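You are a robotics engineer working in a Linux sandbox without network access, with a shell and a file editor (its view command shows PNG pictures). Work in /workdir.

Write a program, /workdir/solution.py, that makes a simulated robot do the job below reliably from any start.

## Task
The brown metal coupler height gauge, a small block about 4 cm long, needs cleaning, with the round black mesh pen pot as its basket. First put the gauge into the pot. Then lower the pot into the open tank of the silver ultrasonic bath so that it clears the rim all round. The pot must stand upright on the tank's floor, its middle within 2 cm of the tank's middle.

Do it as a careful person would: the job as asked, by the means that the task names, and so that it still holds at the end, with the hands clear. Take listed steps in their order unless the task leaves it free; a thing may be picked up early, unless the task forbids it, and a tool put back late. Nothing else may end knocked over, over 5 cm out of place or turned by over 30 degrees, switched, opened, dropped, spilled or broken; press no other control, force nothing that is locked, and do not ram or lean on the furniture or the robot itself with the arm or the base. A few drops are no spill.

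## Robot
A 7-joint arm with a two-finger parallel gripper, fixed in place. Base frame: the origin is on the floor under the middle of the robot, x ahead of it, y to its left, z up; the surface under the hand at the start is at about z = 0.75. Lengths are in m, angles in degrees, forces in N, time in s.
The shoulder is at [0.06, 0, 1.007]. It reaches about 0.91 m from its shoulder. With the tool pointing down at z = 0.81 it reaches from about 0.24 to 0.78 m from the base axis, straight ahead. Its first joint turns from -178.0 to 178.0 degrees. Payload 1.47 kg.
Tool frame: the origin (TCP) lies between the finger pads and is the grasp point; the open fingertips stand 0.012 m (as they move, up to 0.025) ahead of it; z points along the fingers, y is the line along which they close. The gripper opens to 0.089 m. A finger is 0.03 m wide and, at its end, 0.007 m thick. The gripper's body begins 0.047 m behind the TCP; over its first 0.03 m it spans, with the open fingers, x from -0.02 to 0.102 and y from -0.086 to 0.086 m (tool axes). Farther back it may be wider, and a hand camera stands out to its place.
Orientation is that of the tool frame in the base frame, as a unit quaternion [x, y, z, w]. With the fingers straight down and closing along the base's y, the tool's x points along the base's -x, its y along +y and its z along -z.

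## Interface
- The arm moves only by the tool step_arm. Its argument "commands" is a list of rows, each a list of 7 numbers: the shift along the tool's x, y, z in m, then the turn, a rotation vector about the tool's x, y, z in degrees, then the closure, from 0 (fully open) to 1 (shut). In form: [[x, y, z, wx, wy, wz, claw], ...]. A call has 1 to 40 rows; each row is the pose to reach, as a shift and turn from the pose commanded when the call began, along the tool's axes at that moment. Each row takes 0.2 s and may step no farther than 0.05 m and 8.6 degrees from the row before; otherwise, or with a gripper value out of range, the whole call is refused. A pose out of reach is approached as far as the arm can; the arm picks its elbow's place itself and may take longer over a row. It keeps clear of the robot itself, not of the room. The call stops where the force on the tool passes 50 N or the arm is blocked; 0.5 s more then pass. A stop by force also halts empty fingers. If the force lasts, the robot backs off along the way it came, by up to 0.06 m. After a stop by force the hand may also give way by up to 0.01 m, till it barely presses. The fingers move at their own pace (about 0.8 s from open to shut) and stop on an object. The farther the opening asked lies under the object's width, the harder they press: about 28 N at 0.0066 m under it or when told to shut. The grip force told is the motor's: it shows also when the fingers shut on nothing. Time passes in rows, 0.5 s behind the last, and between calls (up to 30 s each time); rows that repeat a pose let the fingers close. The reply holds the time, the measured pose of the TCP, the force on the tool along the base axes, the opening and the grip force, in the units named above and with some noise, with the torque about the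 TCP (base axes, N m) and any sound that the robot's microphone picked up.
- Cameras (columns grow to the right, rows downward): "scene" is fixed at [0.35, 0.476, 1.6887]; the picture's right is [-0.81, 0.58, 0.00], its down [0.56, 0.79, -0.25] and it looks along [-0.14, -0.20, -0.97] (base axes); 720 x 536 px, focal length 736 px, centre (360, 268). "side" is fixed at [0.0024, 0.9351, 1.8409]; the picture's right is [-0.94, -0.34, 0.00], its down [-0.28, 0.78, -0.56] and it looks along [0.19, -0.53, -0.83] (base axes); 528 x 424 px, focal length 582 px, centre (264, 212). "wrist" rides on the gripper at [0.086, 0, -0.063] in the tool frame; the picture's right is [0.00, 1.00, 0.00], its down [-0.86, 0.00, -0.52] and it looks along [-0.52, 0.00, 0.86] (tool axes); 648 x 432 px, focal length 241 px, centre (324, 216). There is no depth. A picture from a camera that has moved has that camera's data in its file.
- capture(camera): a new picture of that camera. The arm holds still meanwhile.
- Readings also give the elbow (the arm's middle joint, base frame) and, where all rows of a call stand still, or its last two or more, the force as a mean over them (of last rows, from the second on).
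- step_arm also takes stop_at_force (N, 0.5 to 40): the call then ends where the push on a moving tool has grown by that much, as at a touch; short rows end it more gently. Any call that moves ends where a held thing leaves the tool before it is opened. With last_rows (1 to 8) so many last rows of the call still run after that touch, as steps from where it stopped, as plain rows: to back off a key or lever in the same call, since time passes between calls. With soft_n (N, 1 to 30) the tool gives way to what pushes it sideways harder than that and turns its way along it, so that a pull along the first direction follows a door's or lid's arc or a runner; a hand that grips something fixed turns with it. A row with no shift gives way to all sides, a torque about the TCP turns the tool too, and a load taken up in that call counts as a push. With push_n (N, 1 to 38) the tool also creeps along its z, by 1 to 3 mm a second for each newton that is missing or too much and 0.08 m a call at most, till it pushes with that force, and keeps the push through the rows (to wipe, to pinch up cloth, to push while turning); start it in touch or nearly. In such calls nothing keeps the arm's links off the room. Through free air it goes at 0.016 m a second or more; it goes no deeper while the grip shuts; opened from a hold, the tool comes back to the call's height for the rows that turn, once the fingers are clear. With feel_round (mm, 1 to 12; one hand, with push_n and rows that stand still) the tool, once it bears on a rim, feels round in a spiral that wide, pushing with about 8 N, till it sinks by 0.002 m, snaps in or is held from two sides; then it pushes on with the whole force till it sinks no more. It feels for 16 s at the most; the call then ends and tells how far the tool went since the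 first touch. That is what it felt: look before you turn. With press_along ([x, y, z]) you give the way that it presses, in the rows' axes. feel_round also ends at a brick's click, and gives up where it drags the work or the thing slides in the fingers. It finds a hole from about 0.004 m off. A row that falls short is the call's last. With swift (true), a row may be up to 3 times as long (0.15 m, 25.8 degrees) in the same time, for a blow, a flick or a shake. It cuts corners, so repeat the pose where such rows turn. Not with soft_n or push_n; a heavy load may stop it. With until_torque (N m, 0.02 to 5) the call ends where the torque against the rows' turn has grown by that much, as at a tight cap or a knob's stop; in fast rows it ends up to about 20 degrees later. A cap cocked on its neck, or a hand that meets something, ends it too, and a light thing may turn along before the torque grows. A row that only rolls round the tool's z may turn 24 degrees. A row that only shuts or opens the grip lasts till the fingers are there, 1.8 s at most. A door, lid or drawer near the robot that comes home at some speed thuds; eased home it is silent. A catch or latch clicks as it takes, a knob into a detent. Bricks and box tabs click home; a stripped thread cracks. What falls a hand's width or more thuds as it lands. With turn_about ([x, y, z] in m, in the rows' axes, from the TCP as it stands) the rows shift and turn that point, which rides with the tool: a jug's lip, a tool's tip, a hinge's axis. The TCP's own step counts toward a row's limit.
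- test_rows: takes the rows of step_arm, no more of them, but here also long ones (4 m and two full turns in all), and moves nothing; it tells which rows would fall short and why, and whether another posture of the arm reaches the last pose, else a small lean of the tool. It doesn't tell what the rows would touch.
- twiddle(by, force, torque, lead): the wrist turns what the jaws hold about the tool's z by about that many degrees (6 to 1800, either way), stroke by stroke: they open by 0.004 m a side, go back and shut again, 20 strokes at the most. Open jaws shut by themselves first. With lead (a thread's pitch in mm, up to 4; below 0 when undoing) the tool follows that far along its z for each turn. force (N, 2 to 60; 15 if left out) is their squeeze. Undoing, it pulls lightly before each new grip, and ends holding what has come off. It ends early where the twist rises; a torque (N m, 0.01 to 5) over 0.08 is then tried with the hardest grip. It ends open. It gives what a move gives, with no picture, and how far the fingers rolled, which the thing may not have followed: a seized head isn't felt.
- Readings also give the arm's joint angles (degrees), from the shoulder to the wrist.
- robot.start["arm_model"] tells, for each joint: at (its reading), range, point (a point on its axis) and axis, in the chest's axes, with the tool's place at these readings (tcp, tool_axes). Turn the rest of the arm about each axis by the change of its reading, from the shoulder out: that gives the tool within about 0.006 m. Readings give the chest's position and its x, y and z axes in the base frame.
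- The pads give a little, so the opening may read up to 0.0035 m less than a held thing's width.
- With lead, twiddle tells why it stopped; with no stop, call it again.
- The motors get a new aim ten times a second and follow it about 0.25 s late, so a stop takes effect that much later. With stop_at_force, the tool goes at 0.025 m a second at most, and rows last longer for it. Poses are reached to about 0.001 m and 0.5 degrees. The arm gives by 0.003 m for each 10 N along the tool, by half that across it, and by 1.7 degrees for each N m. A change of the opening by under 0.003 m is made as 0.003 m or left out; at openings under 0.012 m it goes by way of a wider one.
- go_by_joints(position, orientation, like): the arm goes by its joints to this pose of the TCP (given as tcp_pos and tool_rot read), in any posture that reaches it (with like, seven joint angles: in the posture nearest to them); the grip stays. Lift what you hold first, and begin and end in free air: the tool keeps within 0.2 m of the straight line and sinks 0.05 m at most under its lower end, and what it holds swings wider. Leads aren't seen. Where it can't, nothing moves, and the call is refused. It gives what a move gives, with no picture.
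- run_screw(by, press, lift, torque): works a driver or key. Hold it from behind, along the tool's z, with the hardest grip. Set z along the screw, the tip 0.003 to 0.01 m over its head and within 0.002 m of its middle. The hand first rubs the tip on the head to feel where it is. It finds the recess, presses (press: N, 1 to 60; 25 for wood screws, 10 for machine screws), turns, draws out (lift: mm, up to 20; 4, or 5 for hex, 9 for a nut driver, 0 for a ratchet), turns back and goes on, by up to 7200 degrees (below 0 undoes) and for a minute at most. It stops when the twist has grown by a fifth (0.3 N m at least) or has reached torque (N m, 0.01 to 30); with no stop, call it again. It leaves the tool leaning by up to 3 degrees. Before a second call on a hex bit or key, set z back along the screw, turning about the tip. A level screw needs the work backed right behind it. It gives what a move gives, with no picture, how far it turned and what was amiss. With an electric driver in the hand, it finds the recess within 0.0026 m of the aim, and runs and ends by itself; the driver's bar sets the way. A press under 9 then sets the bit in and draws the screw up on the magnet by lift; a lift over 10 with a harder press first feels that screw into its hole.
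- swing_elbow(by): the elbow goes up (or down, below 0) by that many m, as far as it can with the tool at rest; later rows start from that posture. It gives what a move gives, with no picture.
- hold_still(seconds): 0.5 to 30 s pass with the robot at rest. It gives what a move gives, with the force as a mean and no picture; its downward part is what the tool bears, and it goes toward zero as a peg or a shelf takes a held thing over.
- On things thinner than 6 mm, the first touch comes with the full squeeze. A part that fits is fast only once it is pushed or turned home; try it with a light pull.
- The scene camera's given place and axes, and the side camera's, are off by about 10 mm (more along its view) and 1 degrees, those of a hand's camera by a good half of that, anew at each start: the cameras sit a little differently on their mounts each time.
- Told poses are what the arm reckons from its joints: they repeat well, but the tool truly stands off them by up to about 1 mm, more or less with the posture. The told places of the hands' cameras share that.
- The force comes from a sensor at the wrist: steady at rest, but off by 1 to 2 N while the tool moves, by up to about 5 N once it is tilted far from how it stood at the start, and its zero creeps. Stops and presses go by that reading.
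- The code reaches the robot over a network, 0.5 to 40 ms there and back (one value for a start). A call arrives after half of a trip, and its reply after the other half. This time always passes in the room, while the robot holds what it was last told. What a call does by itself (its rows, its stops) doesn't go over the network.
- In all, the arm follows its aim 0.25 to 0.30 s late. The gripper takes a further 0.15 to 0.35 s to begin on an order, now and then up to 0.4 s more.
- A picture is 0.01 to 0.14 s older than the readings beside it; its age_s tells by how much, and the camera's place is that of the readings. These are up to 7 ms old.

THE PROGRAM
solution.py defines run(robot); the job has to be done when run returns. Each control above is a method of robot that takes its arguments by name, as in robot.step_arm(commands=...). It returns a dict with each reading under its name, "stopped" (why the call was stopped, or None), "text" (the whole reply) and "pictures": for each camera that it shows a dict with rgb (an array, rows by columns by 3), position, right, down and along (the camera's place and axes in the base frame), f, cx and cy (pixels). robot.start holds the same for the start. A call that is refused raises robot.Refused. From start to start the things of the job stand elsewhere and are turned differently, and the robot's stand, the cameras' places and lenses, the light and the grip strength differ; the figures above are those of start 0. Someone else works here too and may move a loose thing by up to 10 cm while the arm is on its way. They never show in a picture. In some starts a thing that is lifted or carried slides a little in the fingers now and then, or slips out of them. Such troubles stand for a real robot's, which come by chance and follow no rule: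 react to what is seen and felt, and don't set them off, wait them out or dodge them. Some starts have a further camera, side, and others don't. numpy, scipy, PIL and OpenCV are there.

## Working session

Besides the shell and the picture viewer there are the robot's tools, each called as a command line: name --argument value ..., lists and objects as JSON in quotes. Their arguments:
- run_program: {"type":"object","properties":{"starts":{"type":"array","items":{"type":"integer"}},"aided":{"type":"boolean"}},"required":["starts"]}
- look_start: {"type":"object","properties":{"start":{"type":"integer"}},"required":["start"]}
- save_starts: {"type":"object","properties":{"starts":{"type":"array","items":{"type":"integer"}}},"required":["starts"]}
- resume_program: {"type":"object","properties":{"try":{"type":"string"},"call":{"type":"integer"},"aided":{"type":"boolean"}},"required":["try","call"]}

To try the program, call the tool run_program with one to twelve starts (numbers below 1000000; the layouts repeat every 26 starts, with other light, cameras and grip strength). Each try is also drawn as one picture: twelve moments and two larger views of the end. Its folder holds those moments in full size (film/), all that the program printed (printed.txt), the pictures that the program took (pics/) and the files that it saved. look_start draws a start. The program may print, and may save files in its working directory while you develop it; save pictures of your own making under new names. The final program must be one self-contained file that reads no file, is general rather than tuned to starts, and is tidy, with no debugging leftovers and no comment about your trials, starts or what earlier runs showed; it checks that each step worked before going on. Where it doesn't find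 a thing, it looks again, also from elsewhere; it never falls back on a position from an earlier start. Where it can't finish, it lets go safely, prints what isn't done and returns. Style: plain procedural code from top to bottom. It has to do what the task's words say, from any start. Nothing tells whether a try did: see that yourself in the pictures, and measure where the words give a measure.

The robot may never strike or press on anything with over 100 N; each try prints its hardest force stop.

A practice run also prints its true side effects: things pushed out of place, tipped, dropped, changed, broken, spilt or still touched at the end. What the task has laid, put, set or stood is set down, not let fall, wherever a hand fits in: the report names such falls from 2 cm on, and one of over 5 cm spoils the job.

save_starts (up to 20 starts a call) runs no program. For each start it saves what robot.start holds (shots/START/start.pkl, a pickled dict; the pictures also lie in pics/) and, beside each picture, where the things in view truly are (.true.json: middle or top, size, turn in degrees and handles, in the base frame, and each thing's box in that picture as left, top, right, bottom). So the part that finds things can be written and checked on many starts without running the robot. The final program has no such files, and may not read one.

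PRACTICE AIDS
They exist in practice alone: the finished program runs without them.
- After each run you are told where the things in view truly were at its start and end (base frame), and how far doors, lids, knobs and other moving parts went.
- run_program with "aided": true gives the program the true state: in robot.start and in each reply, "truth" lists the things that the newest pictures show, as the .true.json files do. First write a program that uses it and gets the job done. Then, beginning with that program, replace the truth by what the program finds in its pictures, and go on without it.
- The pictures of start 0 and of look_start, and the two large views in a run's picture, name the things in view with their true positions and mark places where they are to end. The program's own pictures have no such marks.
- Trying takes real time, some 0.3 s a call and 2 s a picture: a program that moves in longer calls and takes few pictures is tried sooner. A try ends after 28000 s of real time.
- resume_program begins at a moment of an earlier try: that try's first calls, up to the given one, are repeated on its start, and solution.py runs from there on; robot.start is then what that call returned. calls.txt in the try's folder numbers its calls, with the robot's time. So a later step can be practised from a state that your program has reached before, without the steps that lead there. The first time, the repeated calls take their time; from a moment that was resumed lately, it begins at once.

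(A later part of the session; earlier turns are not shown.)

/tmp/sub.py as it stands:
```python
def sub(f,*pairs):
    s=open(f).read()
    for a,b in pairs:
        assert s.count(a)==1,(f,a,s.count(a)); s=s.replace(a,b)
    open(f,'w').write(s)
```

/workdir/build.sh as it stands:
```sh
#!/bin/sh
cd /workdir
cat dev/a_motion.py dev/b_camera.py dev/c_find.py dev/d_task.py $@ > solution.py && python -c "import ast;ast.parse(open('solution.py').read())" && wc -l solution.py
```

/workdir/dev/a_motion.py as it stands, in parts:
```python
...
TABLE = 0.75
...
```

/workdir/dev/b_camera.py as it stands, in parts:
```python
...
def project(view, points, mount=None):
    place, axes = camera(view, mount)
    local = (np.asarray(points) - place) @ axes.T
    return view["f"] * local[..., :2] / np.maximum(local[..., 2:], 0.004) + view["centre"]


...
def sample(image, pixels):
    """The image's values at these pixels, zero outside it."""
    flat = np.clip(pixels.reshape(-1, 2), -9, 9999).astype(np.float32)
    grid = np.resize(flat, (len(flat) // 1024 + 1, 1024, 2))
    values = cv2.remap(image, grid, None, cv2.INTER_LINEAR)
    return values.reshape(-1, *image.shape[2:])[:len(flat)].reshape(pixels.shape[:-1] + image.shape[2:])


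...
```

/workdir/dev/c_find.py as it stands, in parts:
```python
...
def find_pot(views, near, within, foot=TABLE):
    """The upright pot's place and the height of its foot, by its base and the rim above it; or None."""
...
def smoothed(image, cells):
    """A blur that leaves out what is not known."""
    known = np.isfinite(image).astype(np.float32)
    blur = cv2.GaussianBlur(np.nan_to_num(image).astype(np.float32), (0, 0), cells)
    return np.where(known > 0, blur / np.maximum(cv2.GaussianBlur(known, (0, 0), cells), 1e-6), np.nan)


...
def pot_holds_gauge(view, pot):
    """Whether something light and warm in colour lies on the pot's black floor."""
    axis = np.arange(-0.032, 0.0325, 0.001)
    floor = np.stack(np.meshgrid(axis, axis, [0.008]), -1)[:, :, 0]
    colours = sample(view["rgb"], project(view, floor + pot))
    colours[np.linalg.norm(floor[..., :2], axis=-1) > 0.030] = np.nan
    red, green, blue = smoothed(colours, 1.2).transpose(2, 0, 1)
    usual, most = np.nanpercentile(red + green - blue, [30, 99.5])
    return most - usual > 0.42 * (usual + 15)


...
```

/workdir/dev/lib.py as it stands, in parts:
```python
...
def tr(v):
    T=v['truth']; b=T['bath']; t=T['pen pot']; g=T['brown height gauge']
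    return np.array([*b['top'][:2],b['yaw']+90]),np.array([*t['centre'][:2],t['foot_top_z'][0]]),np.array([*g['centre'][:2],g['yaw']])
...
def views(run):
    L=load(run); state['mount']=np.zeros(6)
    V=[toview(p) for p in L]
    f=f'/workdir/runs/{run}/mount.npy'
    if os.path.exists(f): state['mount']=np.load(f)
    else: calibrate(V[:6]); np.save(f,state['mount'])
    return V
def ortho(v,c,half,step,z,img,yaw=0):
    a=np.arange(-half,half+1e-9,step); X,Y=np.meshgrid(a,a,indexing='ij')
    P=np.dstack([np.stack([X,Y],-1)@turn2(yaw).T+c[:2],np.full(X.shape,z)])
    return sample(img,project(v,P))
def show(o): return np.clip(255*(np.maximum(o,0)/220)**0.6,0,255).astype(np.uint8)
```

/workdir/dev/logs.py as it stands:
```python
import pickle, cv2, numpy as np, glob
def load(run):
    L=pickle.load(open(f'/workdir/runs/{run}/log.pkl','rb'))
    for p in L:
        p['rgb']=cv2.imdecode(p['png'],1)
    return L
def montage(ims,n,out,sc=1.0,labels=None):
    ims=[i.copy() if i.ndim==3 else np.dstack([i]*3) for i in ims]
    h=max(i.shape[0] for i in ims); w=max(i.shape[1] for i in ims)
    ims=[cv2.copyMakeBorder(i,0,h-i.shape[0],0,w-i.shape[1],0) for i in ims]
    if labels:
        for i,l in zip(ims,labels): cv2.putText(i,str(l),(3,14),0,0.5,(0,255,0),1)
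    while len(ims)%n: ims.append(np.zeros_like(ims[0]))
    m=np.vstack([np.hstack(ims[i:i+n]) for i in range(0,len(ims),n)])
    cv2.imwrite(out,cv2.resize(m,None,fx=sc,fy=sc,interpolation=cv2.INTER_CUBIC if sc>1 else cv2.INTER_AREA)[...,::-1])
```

```bash
cd /workdir; cat dev/t_x15.py; cat > dev/t_y2.py <<'EOF'
exec(open('/workdir/dev/lib.py').read())
ims=[];labs=[]
for run in ('042_start70','038_start70','046_start33','045_start55'):
    V=views(run)
    for v in V:
        if v['tag']=='look_into_pot':
            b,p,g=tr(v)
            if p[2]>0.76: continue
            pot=find_pot([v],p,0.02)
            if pot is None: continue
            o=ortho(v,pot,0.06,0.0003,TABLE+0.008,v['rgb'])
            ims.append(show(o)); labs.append(run+' %s'%pot_holds_gauge(v,pot)); break
montage(ims,4,'m.png',labels=labs)
EOF
python dev/t_y2.py
```

```text
exec(open('/workdir/dev/lib.py').read())
S=pickle.load(open('/tmp/holds.pkl','rb'))
axis=np.arange(-0.040,0.0405,0.001); rr=np.hypot(*np.meshgrid(axis,axis))
for R,sm,pc in ((0.031,1.5,98),(0.031,1.5,99.3),(0.031,1.0,99),(0.031,1.0,99.5),(0.032,1.2,99.5),(0.030,1.2,99.5)):
    out=[]
    for run,ins,z,c in S:
        c=c.copy(); c[rr>R]=np.nan
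        r,g,b=smoothed(c,sm).transpose(2,0,1); u,m=np.nanpercentile(r+g-b,[30,pc]); out.append((m-u)/(u+15))
    out=np.array(out); I=np.array([bool(s[1]) for s in S])
    print(R,sm,pc,'empty top',np.sort(out[~I])[-5:].round(2),'full low',[(S[k][0],round(float(out[k]),2)) for k in np.argsort(np.where(I,out,9))[:6]])
```

View /workdir/m.png

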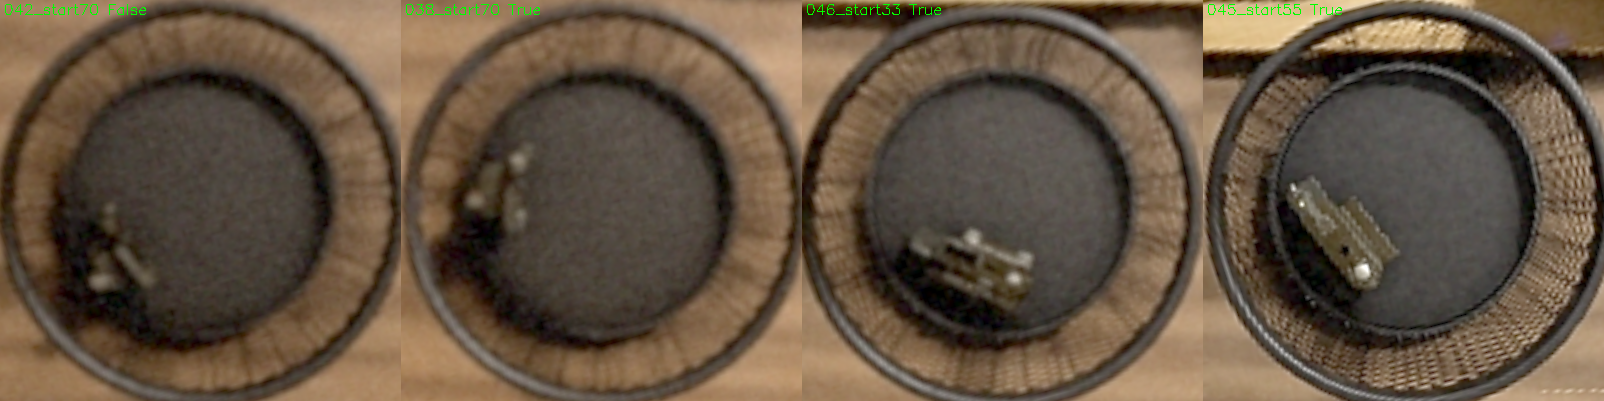

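```bash
cd /workdir; cat dev/t_x14.py; cat > dev/t_y3.py <<'EOF'
exec(open('/workdir/dev/lib.py').read())
S=pickle.load(open('/tmp/holds.pkl','rb'))
axis=np.arange(-0.040,0.0405,0.001); rr=np.hypot(*np.meshgrid(axis,axis))
floor=np.stack(np.meshgrid(axis,axis,[0.008]),-1)[:,:,0]
for run in ('042_start70','046_start33','045_start55','044_start55'):
    for v in views(run):
        if v['tag']=='look_into_pot':
            b,p,g=tr(v); pot=find_pot([v],p,0.02,p[2])
            if pot is None or p[2]>0.76: continue
            S.append((run,True,0,sample(v['rgb'],project(v,floor+pot))))
I=np.array([bool(s[1]) for s in S]); print(len(S),I.sum())
for name,w in (('r+g-b',(1,1,-1)),('g',(0,1,0)),('2g-b',(0,2,-1)),('3g-r-b',(-1,3,-1)),('2g-r',(-1,2,0))):
  for R,sm,pc in ((0.030,1.2,99.5),(0.032,1.2,99.5),(0.033,1.2,99.5),(0.034,1.2,99.5),(0.033,1.0,99.8)):
    out=[]
    for run,ins,z,c in S:
        c=c.copy(); c[rr>R]=np.nan
        u,m=np.nanpercentile(smoothed(c,sm)@np.array(w),[30,pc]); out.append((m-u)/(u+15))
    out=np.array(out)
    print(name,R,sm,pc,'empty top',np.sort(out[~I])[-4:].round(2),'full low',[(S[k][0][:3],round(float(out[k]),2)) for k in np.argsort(np.where(I,out,9))[:4]])
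EOF
python dev/t_y3.py
```

```text
exec(open('/workdir/dev/lib.py').read())
S=[]
for run in RUNS:
    if int(run[:3])<13: continue
    L=load(run); f=f'/workdir/runs/{run}/mount.npy'
    if not L[0]['truth'] or len(L)<6: continue
    state['mount']=np.zeros(6)
    if os.path.exists(f): state['mount']=np.load(f)
    else: calibrate([toview(p) for p in L[:6]]); np.save(f,state['mount'])
    n=0
    for p in L:
        if p['tag']!='look_into_pot' or 'pen pot' not in p['truth']: continue
        t=p['truth']['pen pot']; g=p['truth'].get('brown height gauge')
        if t.get('tilt',0)>10 or t['centre'][2]>0.81 or np.linalg.norm(np.array(t['centre'][:2])-p['belief']['pot'][:2])>0.012: continue
        v=toview(p); pot=find_pot([v],p['belief']['pot'],0.02)
        if pot is None: continue
        axis=np.arange(-0.040,0.0405,0.001); floor=np.stack(np.meshgrid(axis,axis,[0.008]),-1)[:,:,0]
        inside=g is not None and np.linalg.norm(np.array(g['centre'][:2])-pot[:2])<0.04
        S.append((run,inside,g and g['centre'][2],sample(v['rgb'],project(v,floor+pot))))
        n+=1
        if n>5 and int(run[:3])<38: break
pickle.dump(S,open('/tmp/holds.pkl','wb')); print(len(S))
240 90
r+g-b 0.03 1.2 99.5 empty top [0.22 0.22 0.22 0.25] full low [('042', 0.36), ('038', 0.58), ('030', 0.69), ('028', 0.7)]
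r+g-b 0.032 1.2 99.5 empty top [0.23 0.23 0.23 0.26] full low [('042', 0.32), ('038', 0.49), ('028', 0.56), ('030', 0.65)]
r+g-b 0.033 1.2 99.5 empty top [0.23 0.24 0.24 0.27] full low [('042', 0.33), ('038', 0.5), ('028', 0.57), ('030', 0.66)]
r+g-b 0.034 1.2 99.5 empty top [0.25 0.25 0.26 0.28] full low [('042', 0.35), ('038', 0.52), ('028', 0.58), ('030', 0.67)]
r+g-b 0.033 1.0 99.8 empty top [0.25 0.25 0.25 0.28] full low [('042', 0.44), ('038', 0.72), ('028', 0.75), ('030', 0.87)]
g 0.03 1.2 99.5 empty top [0.24 0.25 0.25 0.27] full low [('042', 0.3), ('038', 0.54), ('030', 0.64), ('028', 0.64)]
g 0.032 1.2 99.5 empty top [0.26 0.26 0.27 0.27] full low [('042', 0.26), ('038', 0.47), ('028', 0.5), ('030', 0.6)]
g 0.033 1.2 99.5 empty top [0.27 0.27 0.28 0.28] full low [('042', 0.27), ('038', 0.48), ('028', 0.5), ('030', 0.6)]
g 0.034 1.2 99.5 empty top [0.29 0.29 0.29 0.3 ] full low [('042', 0.29), ('038', 0.5), ('028', 0.5), ('030', 0.61)]
g 0.033 1.0 99.8 empty top [0.29 0.3  0.3  0.3 ] full low [('042', 0.36), ('028', 0.69), ('038', 0.69), ('030', 0.82)]
2g-b 0.03 1.2 99.5 empty top [0.23 0.23 0.25 0.26] full low [('042', 0.37), ('038', 0.61), ('030', 0.71), ('028', 0.71)]
2g-b 0.032 1.2 99.5 empty top [0.24 0.24 0.25 0.27] full low [('042', 0.33), ('038', 0.52), ('028', 0.57), ('030', 0.66)]
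2g-b 0.033 1.2 99.5 empty top [0.26 0.26 0.26 0.28] full low [('042', 0.34), ('038', 0.54), ('028', 0.57), ('030', 0.66)]
2g-b 0.034 1.2 99.5 empty top [0.27 0.27 0.27 0.29] full low [('042', 0.36), ('038', 0.56), ('028', 0.58), ('030', 0.68)]
2g-b 0.033 1.0 99.8 empty top [0.28 0.28 0.28 0.3 ] full low [('042', 0.45), ('038', 0.75), ('028', 0.75), ('030', 0.89)]
3g-r-b 0.03 1.2 99.5 empty top [0.27 0.27 0.28 0.29] full low [('042', 0.38), ('038', 0.64), ('028', 0.7), ('030', 0.73)]
3g-r-b 0.032 1.2 99.5 empty top [0.28 0.28 0.29 0.29] full low [('042', 0.35), ('038', 0.57), ('028', 0.57), ('030', 0.68)]
3g-r-b 0.033 1.2 99.5 empty top [0.29 0.29 0.29 0.29] full low [('042', 0.35), ('028', 0.56), ('038', 0.58), ('030', 0.67)]
3g-r-b 0.034 1.2 99.5 empty top [0.31 0.31 0.31 0.31] full low [('042', 0.36), ('028', 0.58), ('038', 0.6), ('030', 0.68)]
3g-r-b 0.033 1.0 99.8 empty top [0.33 0.34 0.34 0.35] full low [('042', 0.46), ('028', 0.75), ('038', 0.78), ('030', 0.92)]
2g-r 0.03 1.2 99.5 empty top [0.28 0.29 0.29 0.29] full low [('042', 0.3), ('038', 0.57), ('028', 0.64), ('030', 0.64)]
2g-r 0.032 1.2 99.5 empty top [0.29 0.3  0.3  0.3 ] full low [('042', 0.27), ('028', 0.5), ('038', 0.5), ('030', 0.61)]
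2g-r 0.033 1.2 99.5 empty top [0.31 0.31 0.32 0.32] full low [('042', 0.28), ('028', 0.5), ('038', 0.51), ('030', 0.58)]
2g-r 0.034 1.2 99.5 empty top [0.33 0.33 0.33 0.34] full low [('042', 0.3), ('028', 0.5), ('038', 0.53), ('030', 0.6)]
2g-r 0.033 1.0 99.8 empty top [0.35 0.35 0.36 0.36] full low [('042', 0.37), ('028', 0.7), ('038', 0.72), ('030', 0.85)]
```

```bash
cd /workdir; cat >> dev/t_y3.py <<'EOF'
print()
for R in (0.030,0.032,0.033,0.034):
  for sm,big in ((1.2,5),(1.2,8),(1.5,6),(1.0,4)):
    out=[]
    for run,ins,z,c in S:
        c=c@np.array([1,1,-1.]); c[rr>R]=np.nan
        out.append(np.nanmax((smoothed(c,sm)+15)/(smoothed(c,big)+15))-1)
    out=np.array(out)
    print(R,sm,big,'empty top',np.sort(out[~I])[-4:].round(2),'full low',[(S[k][0][:3],round(float(out[k]),2)) for k in np.argsort(np.where(I,out,9))[:4]])
EOF
python dev/t_y3.py | tail -17
```

```text
0.03 1.2 5 empty top [0.1  0.1  0.11 0.11] full low [('042', 0.4), ('028', 0.59), ('023', 0.61), ('038', 0.63)]
0.03 1.2 8 empty top [0.1  0.11 0.11 0.11] full low [('042', 0.52), ('028', 0.67), ('023', 0.74), ('038', 0.75)]
0.03 1.5 6 empty top [0.08 0.09 0.09 0.09] full low [('042', 0.4), ('028', 0.52), ('023', 0.56), ('038', 0.58)]
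0.03 1.0 4 empty top [0.11 0.11 0.12 0.13] full low [('042', 0.37), ('028', 0.58), ('023', 0.59), ('038', 0.6)]
0.032 1.2 5 empty top [0.11 0.12 0.12 0.13] full low [('042', 0.44), ('038', 0.67), ('028', 0.77), ('039', 0.8)]
0.032 1.2 8 empty top [0.12 0.13 0.13 0.14] full low [('042', 0.52), ('038', 0.78), ('039', 0.96), ('026', 0.96)]
0.032 1.5 6 empty top [0.09 0.1  0.11 0.11] full low [('042', 0.4), ('038', 0.59), ('039', 0.74), ('026', 0.75)]
0.032 1.0 4 empty top [0.12 0.12 0.12 0.13] full low [('042', 0.45), ('038', 0.68), ('028', 0.68), ('039', 0.8)]
0.033 1.2 5 empty top [0.11 0.13 0.14 0.15] full low [('042', 0.48), ('038', 0.69), ('028', 0.73), ('039', 0.81)]
0.033 1.2 8 empty top [0.13 0.15 0.16 0.16] full low [('042', 0.55), ('038', 0.79), ('026', 0.96), ('039', 0.97)]
0.033 1.5 6 empty top [0.1  0.12 0.13 0.14] full low [('042', 0.43), ('038', 0.61), ('039', 0.74), ('026', 0.75)]
0.033 1.0 4 empty top [0.12 0.13 0.14 0.15] full low [('042', 0.47), ('028', 0.64), ('038', 0.7), ('039', 0.81)]
0.034 1.2 5 empty top [0.12 0.15 0.16 0.17] full low [('042', 0.5), ('028', 0.71), ('038', 0.71), ('039', 0.81)]
0.034 1.2 8 empty top [0.15 0.18 0.19 0.19] full low [('042', 0.58), ('038', 0.81), ('026', 0.96), ('039', 0.98)]
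0.034 1.5 6 empty top [0.12 0.15 0.16 0.16] full low [('042', 0.45), ('038', 0.62), ('028', 0.73), ('039', 0.74)]
0.034 1.0 4 empty top [0.12 0.15 0.15 0.16] full low [('042', 0.5), ('028', 0.63), ('038', 0.72), ('039', 0.82)]
```

```bash
cd /workdir; cat > /tmp/e.py <<'EOF'
exec(open('/tmp/sub.py').read())
sub('dev/c_find.py',("""    colours = sample(view["rgb"], project(view, floor + pot))
    colours[np.linalg.norm(floor[..., :2], axis=-1) > 0.030] = np.nan
    red, green, blue = smoothed(colours, 1.2).transpose(2, 0, 1)
    usual, most = np.nanpercentile(red + green - blue, [30, 99.5])
    return most - usual > 0.42 * (usual + 15)
""","""    shade = sample(view["rgb"], project(view, floor + pot)) @ [1.0, 1.0, -1.0] + 15
    shade[np.linalg.norm(floor[..., :2], axis=-1) > 0.031] = np.nan
    return np.nanmax(smoothed(shade, 1.2) / smoothed(shade, 8)) > 1.34
"""))
EOF
python /tmp/e.py; ./build.sh dev/trace.py; python dev/t_y2.py; cat dev/summ.py
```

```text
1076 solution.py
import sys,glob,pickle,re,numpy as np
for d in sorted(glob.glob(f'/workdir/runs/{sys.argv[1]}_*'),key=lambda r:int(r.split('start')[1])):
    T=open(d+'/trace.txt').read(); L=pickle.load(open(d+'/log.pkl','rb'))
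    first={}; moved={}
    for p in L:
        for k,t in (p['truth'] or {}).items():
            c=t.get('centre') or t.get('top')
            if k in('brown height gauge','pen pot') or 'wheelset' in k or 'axle' in k or c is None: continue
            e=np.linalg.norm(np.array(c)-first.setdefault(k,np.array(c)))
            if e>0.0011: moved[k]=round(max(e,moved.get(k,0)),3)
    ev=[]
    for l in T.splitlines():
        m=re.match(r'\s*(\w+) (False|None)',l)
        if m and m[1] in('travel','lower_to','pot_is_still_there','gauge_is_still_there','look_into_pot','set_down','locate','let_go','stand_pot_up','move_pot_aside','free_spot'): ev.append(m[1])
        if 'STOP' in l and 'left the tool' in l: ev.append('SLIP')
        if 'STOP' in l and ('limit' in l or 'block' in l): ev.append('FORCE')
        if 'SHORT' in l: ev.append('SHORT')
    print(d.split('/')[-1],moved,' '.join(ev).replace('SLIP travel','SLIP').replace('_is_still_there','_gone'))
```

run_program --starts '[82,83,84,85,86,87,88,89,90,91]' --aided true

```text
start 82: the program ran to its end; ended at 1171 s after 539 calls; force stops 0; side effects: none; picture: runs/047_start82/film.png
truly, at the start (base frame, m): brown height gauge middle [0.241, 0.703, 0.756], turned -104.0 degrees; pen pot middle [0.284, 0.395, 0.799], turned -71.0 degrees; bath top [0.444, 0.451, 0.81], turned -90.0 degrees; ultrasonic bath middle [0.444, 0.451, 0.84], turned -90.0 degrees; ultrasonic bath power button middle [0.354, 0.357, 0.776], slid to -0.0 (shut 0.0, open 0.002); ultrasonic bath timer knob middle [0.348, 0.417, 0.782], turned to 0.0 degrees (shut 0.0, open 270.0)
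truly, at the end (base frame, m): brown height gauge middle [0.458, 0.435, 0.821], turned -135.0 degrees; pen pot middle [0.442, 0.452, 0.859], turned 133.0 degrees; bath top [0.444, 0.451, 0.81], turned -90.0 degrees; ultrasonic bath middle [0.444, 0.451, 0.84], turned -90.0 degrees; ultrasonic bath timer knob middle [0.348, 0.417, 0.782], turned to 0.0 degrees (shut 0.0, open 270.0); ultrasonic bath power button middle [0.354, 0.357, 0.776], slid to -0.0 (shut 0.0, open 0.002); ultrasonic bath cord middle [0.581, 0.597, 0.781]; ultrasonic bath plug middle [0.627, 0.64, 0.86], turned -90.0 degrees; wash bottle middle [0.479, 0.705, 0.855], turned 180.0 degrees; flat wagon middle [0.16, 0.47, 0.772], turned -90.0 degrees; throttle plug middle [0.627, 0.75, 0.86], turned -90.0 degrees; goods van middle [0.16, 0.62, 0.787], turned -90.0 degrees
truly, parts that move: ultrasonic bath power button slides from 0 (shut) to 2 (open) mm: -0 at the start, -0 to -0 on the way, -0 at the end; ultrasonic bath timer knob turns from 0 (shut) to 270 (open) degrees: 0 at the start, 0 to 0 on the way, 0 at the end; throttle power key slides from 0 (shut) to 2 (open) mm: -0 at the start, -0 to -0 on the way, -0 at the end; label printer power button slides from 0 (shut) to 2 (open) mm: -0 at the start, -0 to -0 on the way, -0 at the end; direction slider slides from 0 (shut) to 18 (open) mm: 18 at the start, 18 to 18 on the way, 18 at the end; speed knob turns from 0 (shut) to 270 (open) degrees: 0 at the start, 0 to 0 on the way, 0 at the end; open wagon axle turns from 0 (shut) to 360 (open) degrees: -0 at the start, -0 to -0 on the way, -0 at the end; flat wagon axle turns from 0 (shut) to 360 (open) degrees: -0 at the start, -0 to -0 on the way, -0 at the end
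slip at [0.284, 0.394, 0.894, -0.115, -0.229, 0.115] ['put_gauge_in_pot']
slip at [0.237, 0.449, 0.849, -33.74, 8.57, -5.357] ['put_gauge_in_pot']
slip at [0.218, 0.444, 0.846, -185.702, 19.723, -2.135] ['put_gauge_in_pot']
slip at [0.217, 0.444, 0.893, -180.928, 18.057, -0.146] ['put_gauge_in_pot']
slip at [0.284, 0.398, 0.897, 0.802, 0.113, 0.23] ['put_gauge_in_pot']
slip at [0.277, 0.536, 0.893, -75.619, -0.272, 0.211] ['put_gauge_in_pot']
slip at [0.289, 0.413, 0.904, -0.23, 7.225, 0.33] ['lower_pot_into_tank']
slip at [0.291, 0.413, 0.97, -0.23, 7.11, -0.129] ['lower_pot_into_tank']
slip at [0.244, 0.496, 0.883, -269.405, 8.63, 33.868] ['stand_pot_up']
slip at [0.248, 0.503, 0.875, -98.096, 2.178, 14.67] ['stand_pot_up']
Done: the gauge is in the pot, and the pot stands in the middle of the tank.

start 83: the program ran to its end; ended at 150 s after 72 calls; force stops 0; side effects: none; picture: runs/047_start83/film.png
truly, at the start (base frame, m): brown height gauge middle [0.284, 0.556, 0.756], turned -44.0 degrees; pen pot middle [0.289, 0.427, 0.799], turned 32.0 degrees; bath top [0.447, 0.465, 0.81], turned -90.0 degrees; ultrasonic bath middle [0.447, 0.465, 0.84], turned -90.0 degrees; ultrasonic bath power button middle [0.357, 0.37, 0.776], slid to -0.0 (shut 0.0, open 0.002); ultrasonic bath timer knob middle [0.351, 0.431, 0.782], turned to 0.0 degrees (shut 0.0, open 270.0); ultrasonic bath plug middle [0.627, 0.59, 0.86], turned -90.0 degrees
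truly, at the end (base frame, m): brown height gauge middle [0.447, 0.465, 0.82], turned 0.0 degrees; pen pot middle [0.447, 0.465, 0.859], turned 32.0 degrees; bath top [0.447, 0.465, 0.81], turned -90.0 degrees; ultrasonic bath middle [0.447, 0.465, 0.84], turned -90.0 degrees; ultrasonic bath timer knob middle [0.351, 0.431, 0.782], turned to 0.0 degrees (shut 0.0, open 270.0); ultrasonic bath power button middle [0.357, 0.37, 0.776], slid to -0.0 (shut 0.0, open 0.002); ultrasonic bath plug middle [0.627, 0.59, 0.86], turned -90.0 degrees; wash bottle middle [0.479, 0.655, 0.855], turned 180.0 degrees; ultrasonic bath cord middle [0.589, 0.584, 0.774]; throttle plug middle [0.627, 0.7, 0.86], turned -90.0 degrees; flat wagon middle [0.16, 0.42, 0.772], turned -90.0 degrees; goods van middle [0.16, 0.57, 0.787], turned -90.0 degrees; throttle cord middle [0.425, 0.741, 0.761]
truly, parts that move: ultrasonic bath power button slides from 0 (shut) to 2 (open) mm: -0 at the start, -0 to -0 on the way, -0 at the end; ultrasonic bath timer knob turns from 0 (shut) to 270 (open) degrees: 0 at the start, 0 to 0 on the way, 0 at the end; label printer power button slides from 0 (shut) to 2 (open) mm: -0 at the start, -0 to -0 on the way, -0 at the end; throttle power key slides from 0 (shut) to 2 (open) mm: -0 at the start, -0 to -0 on the way, -0 at the end; direction slider slides from 0 (shut) to 18 (open) mm: 18 at the start, 18 to 18 on the way, 18 at the end; speed knob turns from 0 (shut) to 270 (open) degrees: 0 at the start, 0 to 0 on the way, 0 at the end; flat wagon axle turns from 0 (shut) to 360 (open) degrees: -0 at the start, -0 to -0 on the way, -0 at the end; open wagon axle turns from 0 (shut) to 360 (open) degrees: -0 at the start, -0 to -0 on the way,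 -0 at the end
Done: the gauge is in the pot, and the pot stands in the middle of the tank.

start 84: the program ran to its end; ended at 103 s after 50 calls; force stops 0; side effects: none; picture: runs/047_start84/film.png
truly, at the start (base frame, m): brown height gauge middle [0.302, 0.494, 0.756], turned 138.0 degrees; pen pot middle [0.32, 0.383, 0.799], turned 124.0 degrees; bath top [0.522, 0.453, 0.81], turned -92.0 degrees; ultrasonic bath power button middle [0.428, 0.363, 0.776], slid to -0.0 (shut 0.0, open 0.002)
truly, at the end (base frame, m): brown height gauge middle [0.524, 0.454, 0.82], turned 128.0 degrees; pen pot middle [0.522, 0.454, 0.859], turned 124.0 degrees; bath top [0.522, 0.453, 0.81], turned -92.0 degrees; ultrasonic bath middle [0.522, 0.453, 0.84], turned -92.0 degrees; ultrasonic bath timer knob middle [0.424, 0.424, 0.782], turned to 0.0 degrees (shut 0.0, open 270.0); ultrasonic bath power button middle [0.428, 0.363, 0.776], slid to -0.0 (shut 0.0, open 0.002); ultrasonic bath plug middle [0.677, 0.59, 0.86], turned -90.0 degrees; ultrasonic bath cord middle [0.653, 0.581, 0.774]; wash bottle middle [0.529, 0.655, 0.855], turned 180.0 degrees; throttle plug middle [0.677, 0.7, 0.86], turned -90.0 degrees; flat wagon middle [0.21, 0.42, 0.772], turned -90.0 degrees; goods van middle [0.21, 0.57, 0.787], turned -90.0 degrees; throttle cord middle [0.475, 0.741, 0.761]
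truly, parts that move: ultrasonic bath power button slides from 0 (shut) to 2 (open) mm: -0 at the start, -0 to -0 on the way, -0 at the end; ultrasonic bath timer knob turns from 0 (shut) to 270 (open) degrees: 0 at the start, 0 to 0 on the way, 0 at the end; throttle power key slides from 0 (shut) to 2 (open) mm: -0 at the start, -0 to -0 on the way, -0 at the end; direction slider slides from 0 (shut) to 18 (open) mm: 18 at the start, 18 to 18 on the way, 18 at the end; label printer power button slides from 0 (shut) to 2 (open) mm: -0 at the start, -0 to -0 on the way, -0 at the end
Done: the gauge is in the pot, and the pot stands in the middle of the tank.

start 85: the program ran to its end; ended at 112 s after 51 calls; force stops 0; side effects: none; picture: runs/047_start85/film.png
truly, at the start (base frame, m): brown height gauge middle [0.258, 0.547, 0.756], turned -61.0 degrees; pen pot middle [0.291, 0.345, 0.799], turned 153.0 degrees; bath top [0.447, 0.415, 0.81], turned -90.0 degrees; wheelset middle [0.086, 0.492, 0.768], turned -86.0 degrees; open wagon middle [0.01, 0.63, 0.785], turned -90.0 degrees; wheelset middle [0.094, 0.474, 0.768], turned -102.0 degrees; wheelset middle [0.084, 0.415, 0.768], turned -59.0 degrees; goods van middle [0.16, 0.52, 0.787], turned -90.0 degrees; track rubber middle [-0.13, 0.41, 0.76], turned -75.0 degrees; direction slider middle [0.101, 0.71, 0.815], slid to 0.018 (shut 0.0, open 0.018); flat wagon middle [0.16, 0.37, 0.772], turned -90.0 degrees; throttle power key middle [0.141, 0.72, 0.81], slid to -0.0 (shut 0.0, open 0.002); speed knob middle [0.121, 0.788, 0.818], turned to 0.0 degrees (shut 0.0, open 270.0); model shunter middle [0.01, 0.815, 0.794], turned -90.0 degrees
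truly, at the end (base frame, m): brown height gauge middle [0.45, 0.411, 0.82], turned -149.0 degrees; pen pot middle [0.446, 0.416, 0.859], turned 154.0 degrees; bath top [0.447, 0.415, 0.81], turned -90.0 degrees; ultrasonic bath middle [0.447, 0.415, 0.84], turned -90.0 degrees; ultrasonic bath timer knob middle [0.351, 0.381, 0.782], turned to 0.0 degrees (shut 0.0, open 270.0); ultrasonic bath plug middle [0.627, 0.54, 0.86], turned -90.0 degrees; wash bottle middle [0.479, 0.605, 0.855], turned 180.0 degrees; ultrasonic bath cord middle [0.589, 0.534, 0.774]; throttle plug middle [0.627, 0.65, 0.86], turned -90.0 degrees; flat wagon middle [0.16, 0.37, 0.772], turned -90.0 degrees; goods van middle [0.16, 0.52, 0.787], turned -90.0 degrees; throttle cord middle [0.425, 0.691, 0.761]
truly, parts that move: direction slider slides from 0 (shut) to 18 (open) mm: 18 at the start, 18 to 18 on the way, 18 at the end; throttle power key slides from 0 (shut) to 2 (open) mm: -0 at the start, -0 to -0 on the way, -0 at the end; speed knob turns from 0 (shut) to 270 (open) degrees: 0 at the start, 0 to 0 on the way, 0 at the end; ultrasonic bath timer knob turns from 0 (shut) to 270 (open) degrees: 0 at the start, 0 to 0 on the way, 0 at the end; label printer power button slides from 0 (shut) to 2 (open) mm: -0 at the start, -0 to -0 on the way, -0 at the end; ultrasonic bath power button slides from 0 (shut) to 2 (open) mm: -0 at the start, -0 to -0 on the way, -0 at the end; open wagon axle turns from 0 (shut) to 360 (open) degrees: -0 at the start, -0 to -0 on the way, -0 at the end
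Done: the gauge is in the pot, and the pot stands in the middle of the tank.

start 86: the program ran to its end; ended at 215 s after 105 calls; force stops 0; side effects: none; picture: runs/047_start86/film.png
truly, at the start (base frame, m): brown height gauge middle [0.3, 0.672, 0.756], turned 115.0 degrees; pen pot middle [0.288, 0.405, 0.799], turned -142.0 degrees; bath top [0.447, 0.465, 0.81], turned -90.0 degrees; track rubber middle [-0.13, 0.46, 0.76], turned -75.0 degrees; wheelset middle [0.084, 0.465, 0.768], turned -59.0 degrees; wheelset middle [0.094, 0.524, 0.768], turned -102.0 degrees; wheelset middle [0.086, 0.542, 0.768], turned -86.0 degrees; flat wagon middle [0.16, 0.42, 0.772], turned -90.0 degrees; open wagon middle [0.01, 0.68, 0.785], turned -90.0 degrees; goods van middle [0.16, 0.57, 0.787], turned -90.0 degrees
truly, at the end (base frame, m): brown height gauge middle [0.447, 0.466, 0.82], turned -173.0 degrees; pen pot middle [0.446, 0.466, 0.859], turned -135.0 degrees; bath top [0.447, 0.465, 0.81], turned -90.0 degrees; ultrasonic bath middle [0.447, 0.465, 0.84], turned -90.0 degrees; ultrasonic bath timer knob middle [0.351, 0.431, 0.782], turned to 0.0 degrees (shut 0.0, open 270.0); ultrasonic bath plug middle [0.627, 0.59, 0.86], turned -90.0 degrees; wash bottle middle [0.479, 0.655, 0.855], turned 180.0 degrees; ultrasonic bath cord middle [0.589, 0.584, 0.774]; flat wagon middle [0.16, 0.42, 0.772], turned -90.0 degrees; goods van middle [0.16, 0.57, 0.787], turned -90.0 degrees; throttle cord middle [0.425, 0.741, 0.761]
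truly, parts that move: ultrasonic bath timer knob turns from 0 (shut) to 270 (open) degrees: 0 at the start, 0 to 0 on the way, 0 at the end; ultrasonic bath power button slides from 0 (shut) to 2 (open) mm: -0 at the start, -0 to -0 on the way, -0 at the end; label printer power button slides from 0 (shut) to 2 (open) mm: -0 at the start, -0 to -0 on the way, -0 at the end; throttle power key slides from 0 (shut) to 2 (open) mm: -0 at the start, -0 to -0 on the way, -0 at the end; direction slider slides from 0 (shut) to 18 (open) mm: 18 at the start, 18 to 18 on the way, 18 at the end; speed knob turns from 0 (shut) to 270 (open) degrees: 0 at the start, 0 to 0 on the way, 0 at the end; flat wagon axle turns from 0 (shut) to 360 (open) degrees: -0 at the start, -0 to -0 on the way, -0 at the end
slip at [0.29, 0.405, 0.901, 0.229, -0.344, -0.115] ['lower_pot_into_tank']
slip at [0.286, 0.404, 0.906, 0.115, 0.114, 0.115] ['lower_pot_into_tank']
Done: the gauge is in the pot, and the pot stands in the middle of the tank.

start 87: the program ran to its end; ended at 108 s after 50 calls; force stops 0; side effects: none; picture: runs/047_start87/film.png
truly, at the start (base frame, m): brown height gauge middle [0.246, 0.559, 0.756], turned -98.0 degrees; pen pot middle [0.291, 0.475, 0.799], turned 79.0 degrees; bath top [0.447, 0.515, 0.81], turned -90.0 degrees; track rubber middle [-0.13, 0.51, 0.76], turned -75.0 degrees; wheelset middle [0.084, 0.515, 0.768], turned -59.0 degrees; wheelset middle [0.094, 0.574, 0.768], turned -102.0 degrees; wheelset middle [0.086, 0.592, 0.768], turned -86.0 degrees; flat wagon middle [0.16, 0.47, 0.772], turned -90.0 degrees; goods van middle [0.16, 0.62, 0.787], turned -90.0 degrees; open wagon middle [0.01, 0.73, 0.785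], turned -90.0 degrees
truly, at the end (base frame, m): brown height gauge middle [0.432, 0.515, 0.82], turned 5.0 degrees; pen pot middle [0.446, 0.515, 0.859], turned 79.0 degrees; bath top [0.447, 0.515, 0.81], turned -90.0 degrees; ultrasonic bath middle [0.447, 0.515, 0.84], turned -90.0 degrees; ultrasonic bath timer knob middle [0.351, 0.481, 0.782], turned to 0.0 degrees (shut 0.0, open 270.0); ultrasonic bath power button middle [0.357, 0.42, 0.776], slid to -0.0 (shut 0.0, open 0.002); ultrasonic bath plug middle [0.627, 0.64, 0.86], turned -90.0 degrees; wash bottle middle [0.479, 0.705, 0.855], turned 180.0 degrees; ultrasonic bath cord middle [0.589, 0.634, 0.774]; flat wagon middle [0.16, 0.47, 0.772], turned -90.0 degrees; goods van middle [0.16, 0.62, 0.787], turned -90.0 degrees
truly, parts that move: ultrasonic bath timer knob turns from 0 (shut) to 270 (open) degrees: 0 at the start, 0 to 0 on the way, 0 at the end; ultrasonic bath power button slides from 0 (shut) to 2 (open) mm: -0 at the start, -0 to -0 on the way, -0 at the end; throttle power key slides from 0 (shut) to 2 (open) mm: -0 at the start, -0 to -0 on the way, -0 at the end; label printer power button slides from 0 (shut) to 2 (open) mm: -0 at the start, -0 to -0 on the way, -0 at the end; direction slider slides from 0 (shut) to 18 (open) mm: 18 at the start, 18 to 18 on the way, 18 at the end
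Done: the gauge is in the pot, and the pot stands in the middle of the tank.

start 88: the program ran to its end; ended at 108 s after 50 calls; force stops 0; side effects: none; picture: runs/047_start88/film.png
truly, at the start (base frame, m): brown height gauge middle [0.366, 0.595, 0.756], turned 10.0 degrees; pen pot middle [0.244, 0.298, 0.799], turned -99.0 degrees; bath top [0.453, 0.385, 0.81], turned -112.0 degrees; goods van middle [0.16, 0.52, 0.787], turned -90.0 degrees; wheelset middle [0.084, 0.415, 0.768], turned -59.0 degrees; flat wagon middle [0.16, 0.37, 0.772], turned -90.0 degrees; wheelset middle [0.094, 0.474, 0.768], turned -102.0 degrees; wheelset middle [0.086, 0.492, 0.768], turned -86.0 degrees; open wagon middle [0.01, 0.63, 0.785], turned -90.0 degrees; direction slider middle [0.101, 0.71, 0.815], slid to 0.018 (shut 0.0, open 0.018); ultrasonic bath timer knob middle [0.351, 0.389, 0.782], turned to 0.0 degrees (shut 0.0, open 270.0); ultrasonic bath power button middle [0.334, 0.33, 0.776], slid to -0.0 (shut 0.0, open 0.002); throttle power key middle [0.141, 0.72, 0.81], slid to -0.0 (shut 0.0, open 0.002); track rubber middle [-0.13, 0.41, 0.76], turned -75.0 degrees; ultrasonic bath middle [0.453, 0.385, 0.84], turned -112.0 degrees
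truly, at the end (base frame, m): brown height gauge middle [0.439, 0.385, 0.82], turned 4.0 degrees; pen pot middle [0.451, 0.386, 0.859], turned -99.0 degrees; bath top [0.453, 0.385, 0.81], turned -112.0 degrees; ultrasonic bath middle [0.453, 0.385, 0.84], turned -112.0 degrees; ultrasonic bath timer knob middle [0.351, 0.389, 0.782], turned to 0.0 degrees (shut 0.0, open 270.0); ultrasonic bath power button middle [0.334, 0.33, 0.776], slid to -0.0 (shut 0.0, open 0.002); ultrasonic bath plug middle [0.627, 0.54, 0.86], turned -90.0 degrees; ultrasonic bath cord middle [0.605, 0.494, 0.778]; wash bottle middle [0.479, 0.605, 0.855], turned 180.0 degrees; flat wagon middle [0.16, 0.37, 0.772], turned -90.0 degrees; throttle plug middle [0.627, 0.65, 0.86], turned -90.0 degrees; goods van middle [0.16, 0.52, 0.787], turned -90.0 degrees; throttle cord middle [0.425, 0.691, 0.761]
truly, parts that move: direction slider slides from 0 (shut) to 18 (open) mm: 18 at the start, 18 to 18 on the way, 18 at the end; ultrasonic bath timer knob turns from 0 (shut) to 270 (open) degrees: 0 at the start, 0 to 0 on the way, 0 at the end; ultrasonic bath power button slides from 0 (shut) to 2 (open) mm: -0 at the start, -0 to -0 on the way, -0 at the end; throttle power key slides from 0 (shut) to 2 (open) mm: -0 at the start, -0 to -0 on the way, -0 at the end; label printer power button slides from 0 (shut) to 2 (open) mm: -0 at the start, -0 to -0 on the way, -0 at the end; speed knob turns from 0 (shut) to 270 (open) degrees: 0 at the start, 0 to 0 on the way, 0 at the end
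Done: the gauge is in the pot, and the pot stands in the middle of the tank.

start 89: the program ran to its end; ended at 109 s after 55 calls; force stops 0; side effects: none; picture: runs/047_start89/film.png
truly, at the start (base frame, m): brown height gauge middle [0.242, 0.633, 0.756], turned -4.0 degrees; pen pot middle [0.254, 0.555, 0.799], turned -164.0 degrees; bath top [0.472, 0.405, 0.81], turned -102.0 degrees; ultrasonic bath middle [0.472, 0.405, 0.84], turned -102.0 degrees; ultrasonic bath power button middle [0.364, 0.332, 0.776], slid to -0.0 (shut 0.0, open 0.002); ultrasonic bath timer knob middle [0.371, 0.393, 0.782], turned to 0.0 degrees (shut 0.0, open 270.0); flat wagon middle [0.16, 0.42, 0.772], turned -90.0 degrees
truly, at the end (base frame, m): brown height gauge middle [0.472, 0.409, 0.82], turned -81.0 degrees; pen pot middle [0.472, 0.405, 0.859], turned -166.0 degrees; bath top [0.472, 0.405, 0.81], turned -102.0 degrees; ultrasonic bath middle [0.472, 0.405, 0.84], turned -102.0 degrees; ultrasonic bath timer knob middle [0.371, 0.393, 0.782], turned to 0.0 degrees (shut 0.0, open 270.0); ultrasonic bath power button middle [0.364, 0.332, 0.776], slid to -0.0 (shut 0.0, open 0.002); ultrasonic bath plug middle [0.627, 0.59, 0.86], turned -90.0 degrees; ultrasonic bath cord middle [0.607, 0.539, 0.779]; wash bottle middle [0.479, 0.655, 0.855], turned 180.0 degrees; flat wagon middle [0.16, 0.42, 0.772], turned -90.0 degrees
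truly, parts that move: ultrasonic bath power button slides from 0 (shut) to 2 (open) mm: -0 at the start, -0 to -0 on the way, -0 at the end; ultrasonic bath timer knob turns from 0 (shut) to 270 (open) degrees: 0 at the start, 0 to 0 on the way, 0 at the end; label printer power button slides from 0 (shut) to 2 (open) mm: -0 at the start, -0 to -0 on the way, -0 at the end; throttle power key slides from 0 (shut) to 2 (open) mm: -0 at the start, -0 to -0 on the way, -0 at the end; direction slider slides from 0 (shut) to 18 (open) mm: 18 at the start, 18 to 18 on the way, 18 at the end; speed knob turns from 0 (shut) to 270 (open) degrees: 0 at the start, 0 to 0 on the way, 0 at the end
Done: the gauge is in the pot, and the pot stands in the middle of the tank.

start 90: the program ran to its end; ended at 537 s after 250 calls; force stops 0; side effects: none; picture: runs/047_start90/film.png
truly, at the start (base frame, m): brown height gauge middle [0.398, 0.669, 0.756], turned 148.0 degrees; pen pot middle [0.34, 0.396, 0.799], turned 169.0 degrees; bath top [0.497, 0.465, 0.81], turned -90.0 degrees; track rubber middle [-0.08, 0.46, 0.76], turned -75.0 degrees; wheelset middle [0.134, 0.465, 0.768], turned -59.0 degrees; wheelset middle [0.144, 0.524, 0.768], turned -102.0 degrees; wheelset middle [0.136, 0.542, 0.768], turned -86.0 degrees; flat wagon middle [0.21, 0.42, 0.772], turned -90.0 degrees; goods van middle [0.21, 0.57, 0.787], turned -90.0 degrees; open wagon middle [0.06, 0.68, 0.785], turned -90.0 degrees
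truly, at the end (base frame, m): brown height gauge middle [0.499, 0.45, 0.82], turned -34.0 degrees; pen pot middle [0.507, 0.443, 0.859], turned 167.0 degrees; bath top [0.508, 0.444, 0.81], turned -88.0 degrees; ultrasonic bath middle [0.508, 0.444, 0.84], turned -88.0 degrees; ultrasonic bath timer knob middle [0.413, 0.408, 0.782], turned to 0.0 degrees (shut 0.0, open 270.0); ultrasonic bath power button middle [0.421, 0.347, 0.776], slid to -0.0 (shut 0.0, open 0.002); ultrasonic bath plug middle [0.677, 0.59, 0.86], turned -90.0 degrees; ultrasonic bath cord middle [0.642, 0.575, 0.774]; wash bottle middle [0.529, 0.655, 0.855], turned 180.0 degrees; throttle plug middle [0.677, 0.7, 0.86], turned -90.0 degrees; flat wagon middle [0.21, 0.42, 0.772], turned -90.0 degrees; goods van middle [0.21, 0.57, 0.787], turned -90.0 degrees; throttle cord middle [0.475, 0.741, 0.761]
truly, parts that move: ultrasonic bath timer knob turns from 0 (shut) to 270 (open) degrees: 0 at the start, 0 to 0 on the way, 0 at the end; ultrasonic bath power button slides from 0 (shut) to 2 (open) mm: -0 at the start, -0 to -0 on the way, -0 at the end; throttle power key slides from 0 (shut) to 2 (open) mm: -0 at the start, -0 to -0 on the way, -0 at the end; direction slider slides from 0 (shut) to 18 (open) mm: 18 at the start, 18 to 18 on the way, 18 at the end; label printer power button slides from 0 (shut) to 2 (open) mm: -0 at the start, -0 to -0 on the way, -0 at the end; speed knob turns from 0 (shut) to 270 (open) degrees: 0 at the start, 0 to 0 on the way, 0 at the end
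slip at [0.396, 0.665, 0.91, -29.363, 15.714, 4.2] ['put_gauge_in_pot']
slip at [0.366, 0.481, 0.995, -52.303, 14.848, 0.775] ['put_gauge_in_pot']
slip at [0.392, 0.579, 0.861, -16.88, 28.039, -8.377] ['put_gauge_in_pot']
slip at [0.388, 0.583, 0.851, -25.341, 26.656, -13.002] ['put_gauge_in_pot']
Done: the gauge is in the pot, and the pot stands in the middle of the tank.

start 91: the program ran to its end; ended at 96 s after 47 calls; force stops 0; side effects: none; picture: runs/047_start91/film.png
truly, at the start (base frame, m): brown height gauge middle [0.248, 0.553, 0.756], turned -109.0 degrees; pen pot middle [0.255, 0.371, 0.799], turned -7.0 degrees; bath top [0.447, 0.465, 0.81], turned -90.0 degrees; ultrasonic bath power button middle [0.357, 0.37, 0.776], slid to -0.0 (shut 0.0, open 0.002); ultrasonic bath middle [0.447, 0.465, 0.84], turned -90.0 degrees; ultrasonic bath timer knob middle [0.351, 0.431, 0.782], turned to 0.0 degrees (shut 0.0, open 270.0)
truly, at the end (base frame, m): brown height gauge middle [0.448, 0.461, 0.82], turned -118.0 degrees; pen pot middle [0.447, 0.466, 0.859], turned -16.0 degrees; bath top [0.447, 0.465, 0.81], turned -90.0 degrees; ultrasonic bath middle [0.447, 0.465, 0.84], turned -90.0 degrees; ultrasonic bath timer knob middle [0.351, 0.431, 0.782], turned to 0.0 degrees (shut 0.0, open 270.0); ultrasonic bath power button middle [0.357, 0.37, 0.776], slid to -0.0 (shut 0.0, open 0.002); ultrasonic bath plug middle [0.627, 0.59, 0.86], turned -90.0 degrees; wash bottle middle [0.479, 0.655, 0.855], turned 180.0 degrees; ultrasonic bath cord middle [0.589, 0.584, 0.774]; throttle plug middle [0.627, 0.7, 0.86], turned -90.0 degrees; flat wagon middle [0.16, 0.42, 0.772], turned -90.0 degrees; goods van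 middle [0.16, 0.57, 0.787], turned -90.0 degrees; throttle cord middle [0.425, 0.741, 0.761]
truly, parts that move: ultrasonic bath power button slides from 0 (shut) to 2 (open) mm: -0 at the start, -0 to -0 on the way, -0 at the end; ultrasonic bath timer knob turns from 0 (shut) to 270 (open) degrees: 0 at the start, 0 to 0 on the way, 0 at the end; label printer power button slides from 0 (shut) to 2 (open) mm: -0 at the start, -0 to -0 on the way, -0 at the end; throttle power key slides from 0 (shut) to 2 (open) mm: -0 at the start, -0 to -0 on the way, -0 at the end; direction slider slides from 0 (shut) to 18 (open) mm: 18 at the start, 18 to 18 on the way, 18 at the end; open wagon axle turns from 0 (shut) to 360 (open) degrees: -0 at the start, -0 to -0 on the way, -0 at the end
slip at [0.258, 0.372, 0.893, -109.697, -0.028, -0.16] ['put_gauge_in_pot']
Done: the gauge is in the pot, and the pot stands in the middle of the tank.
```

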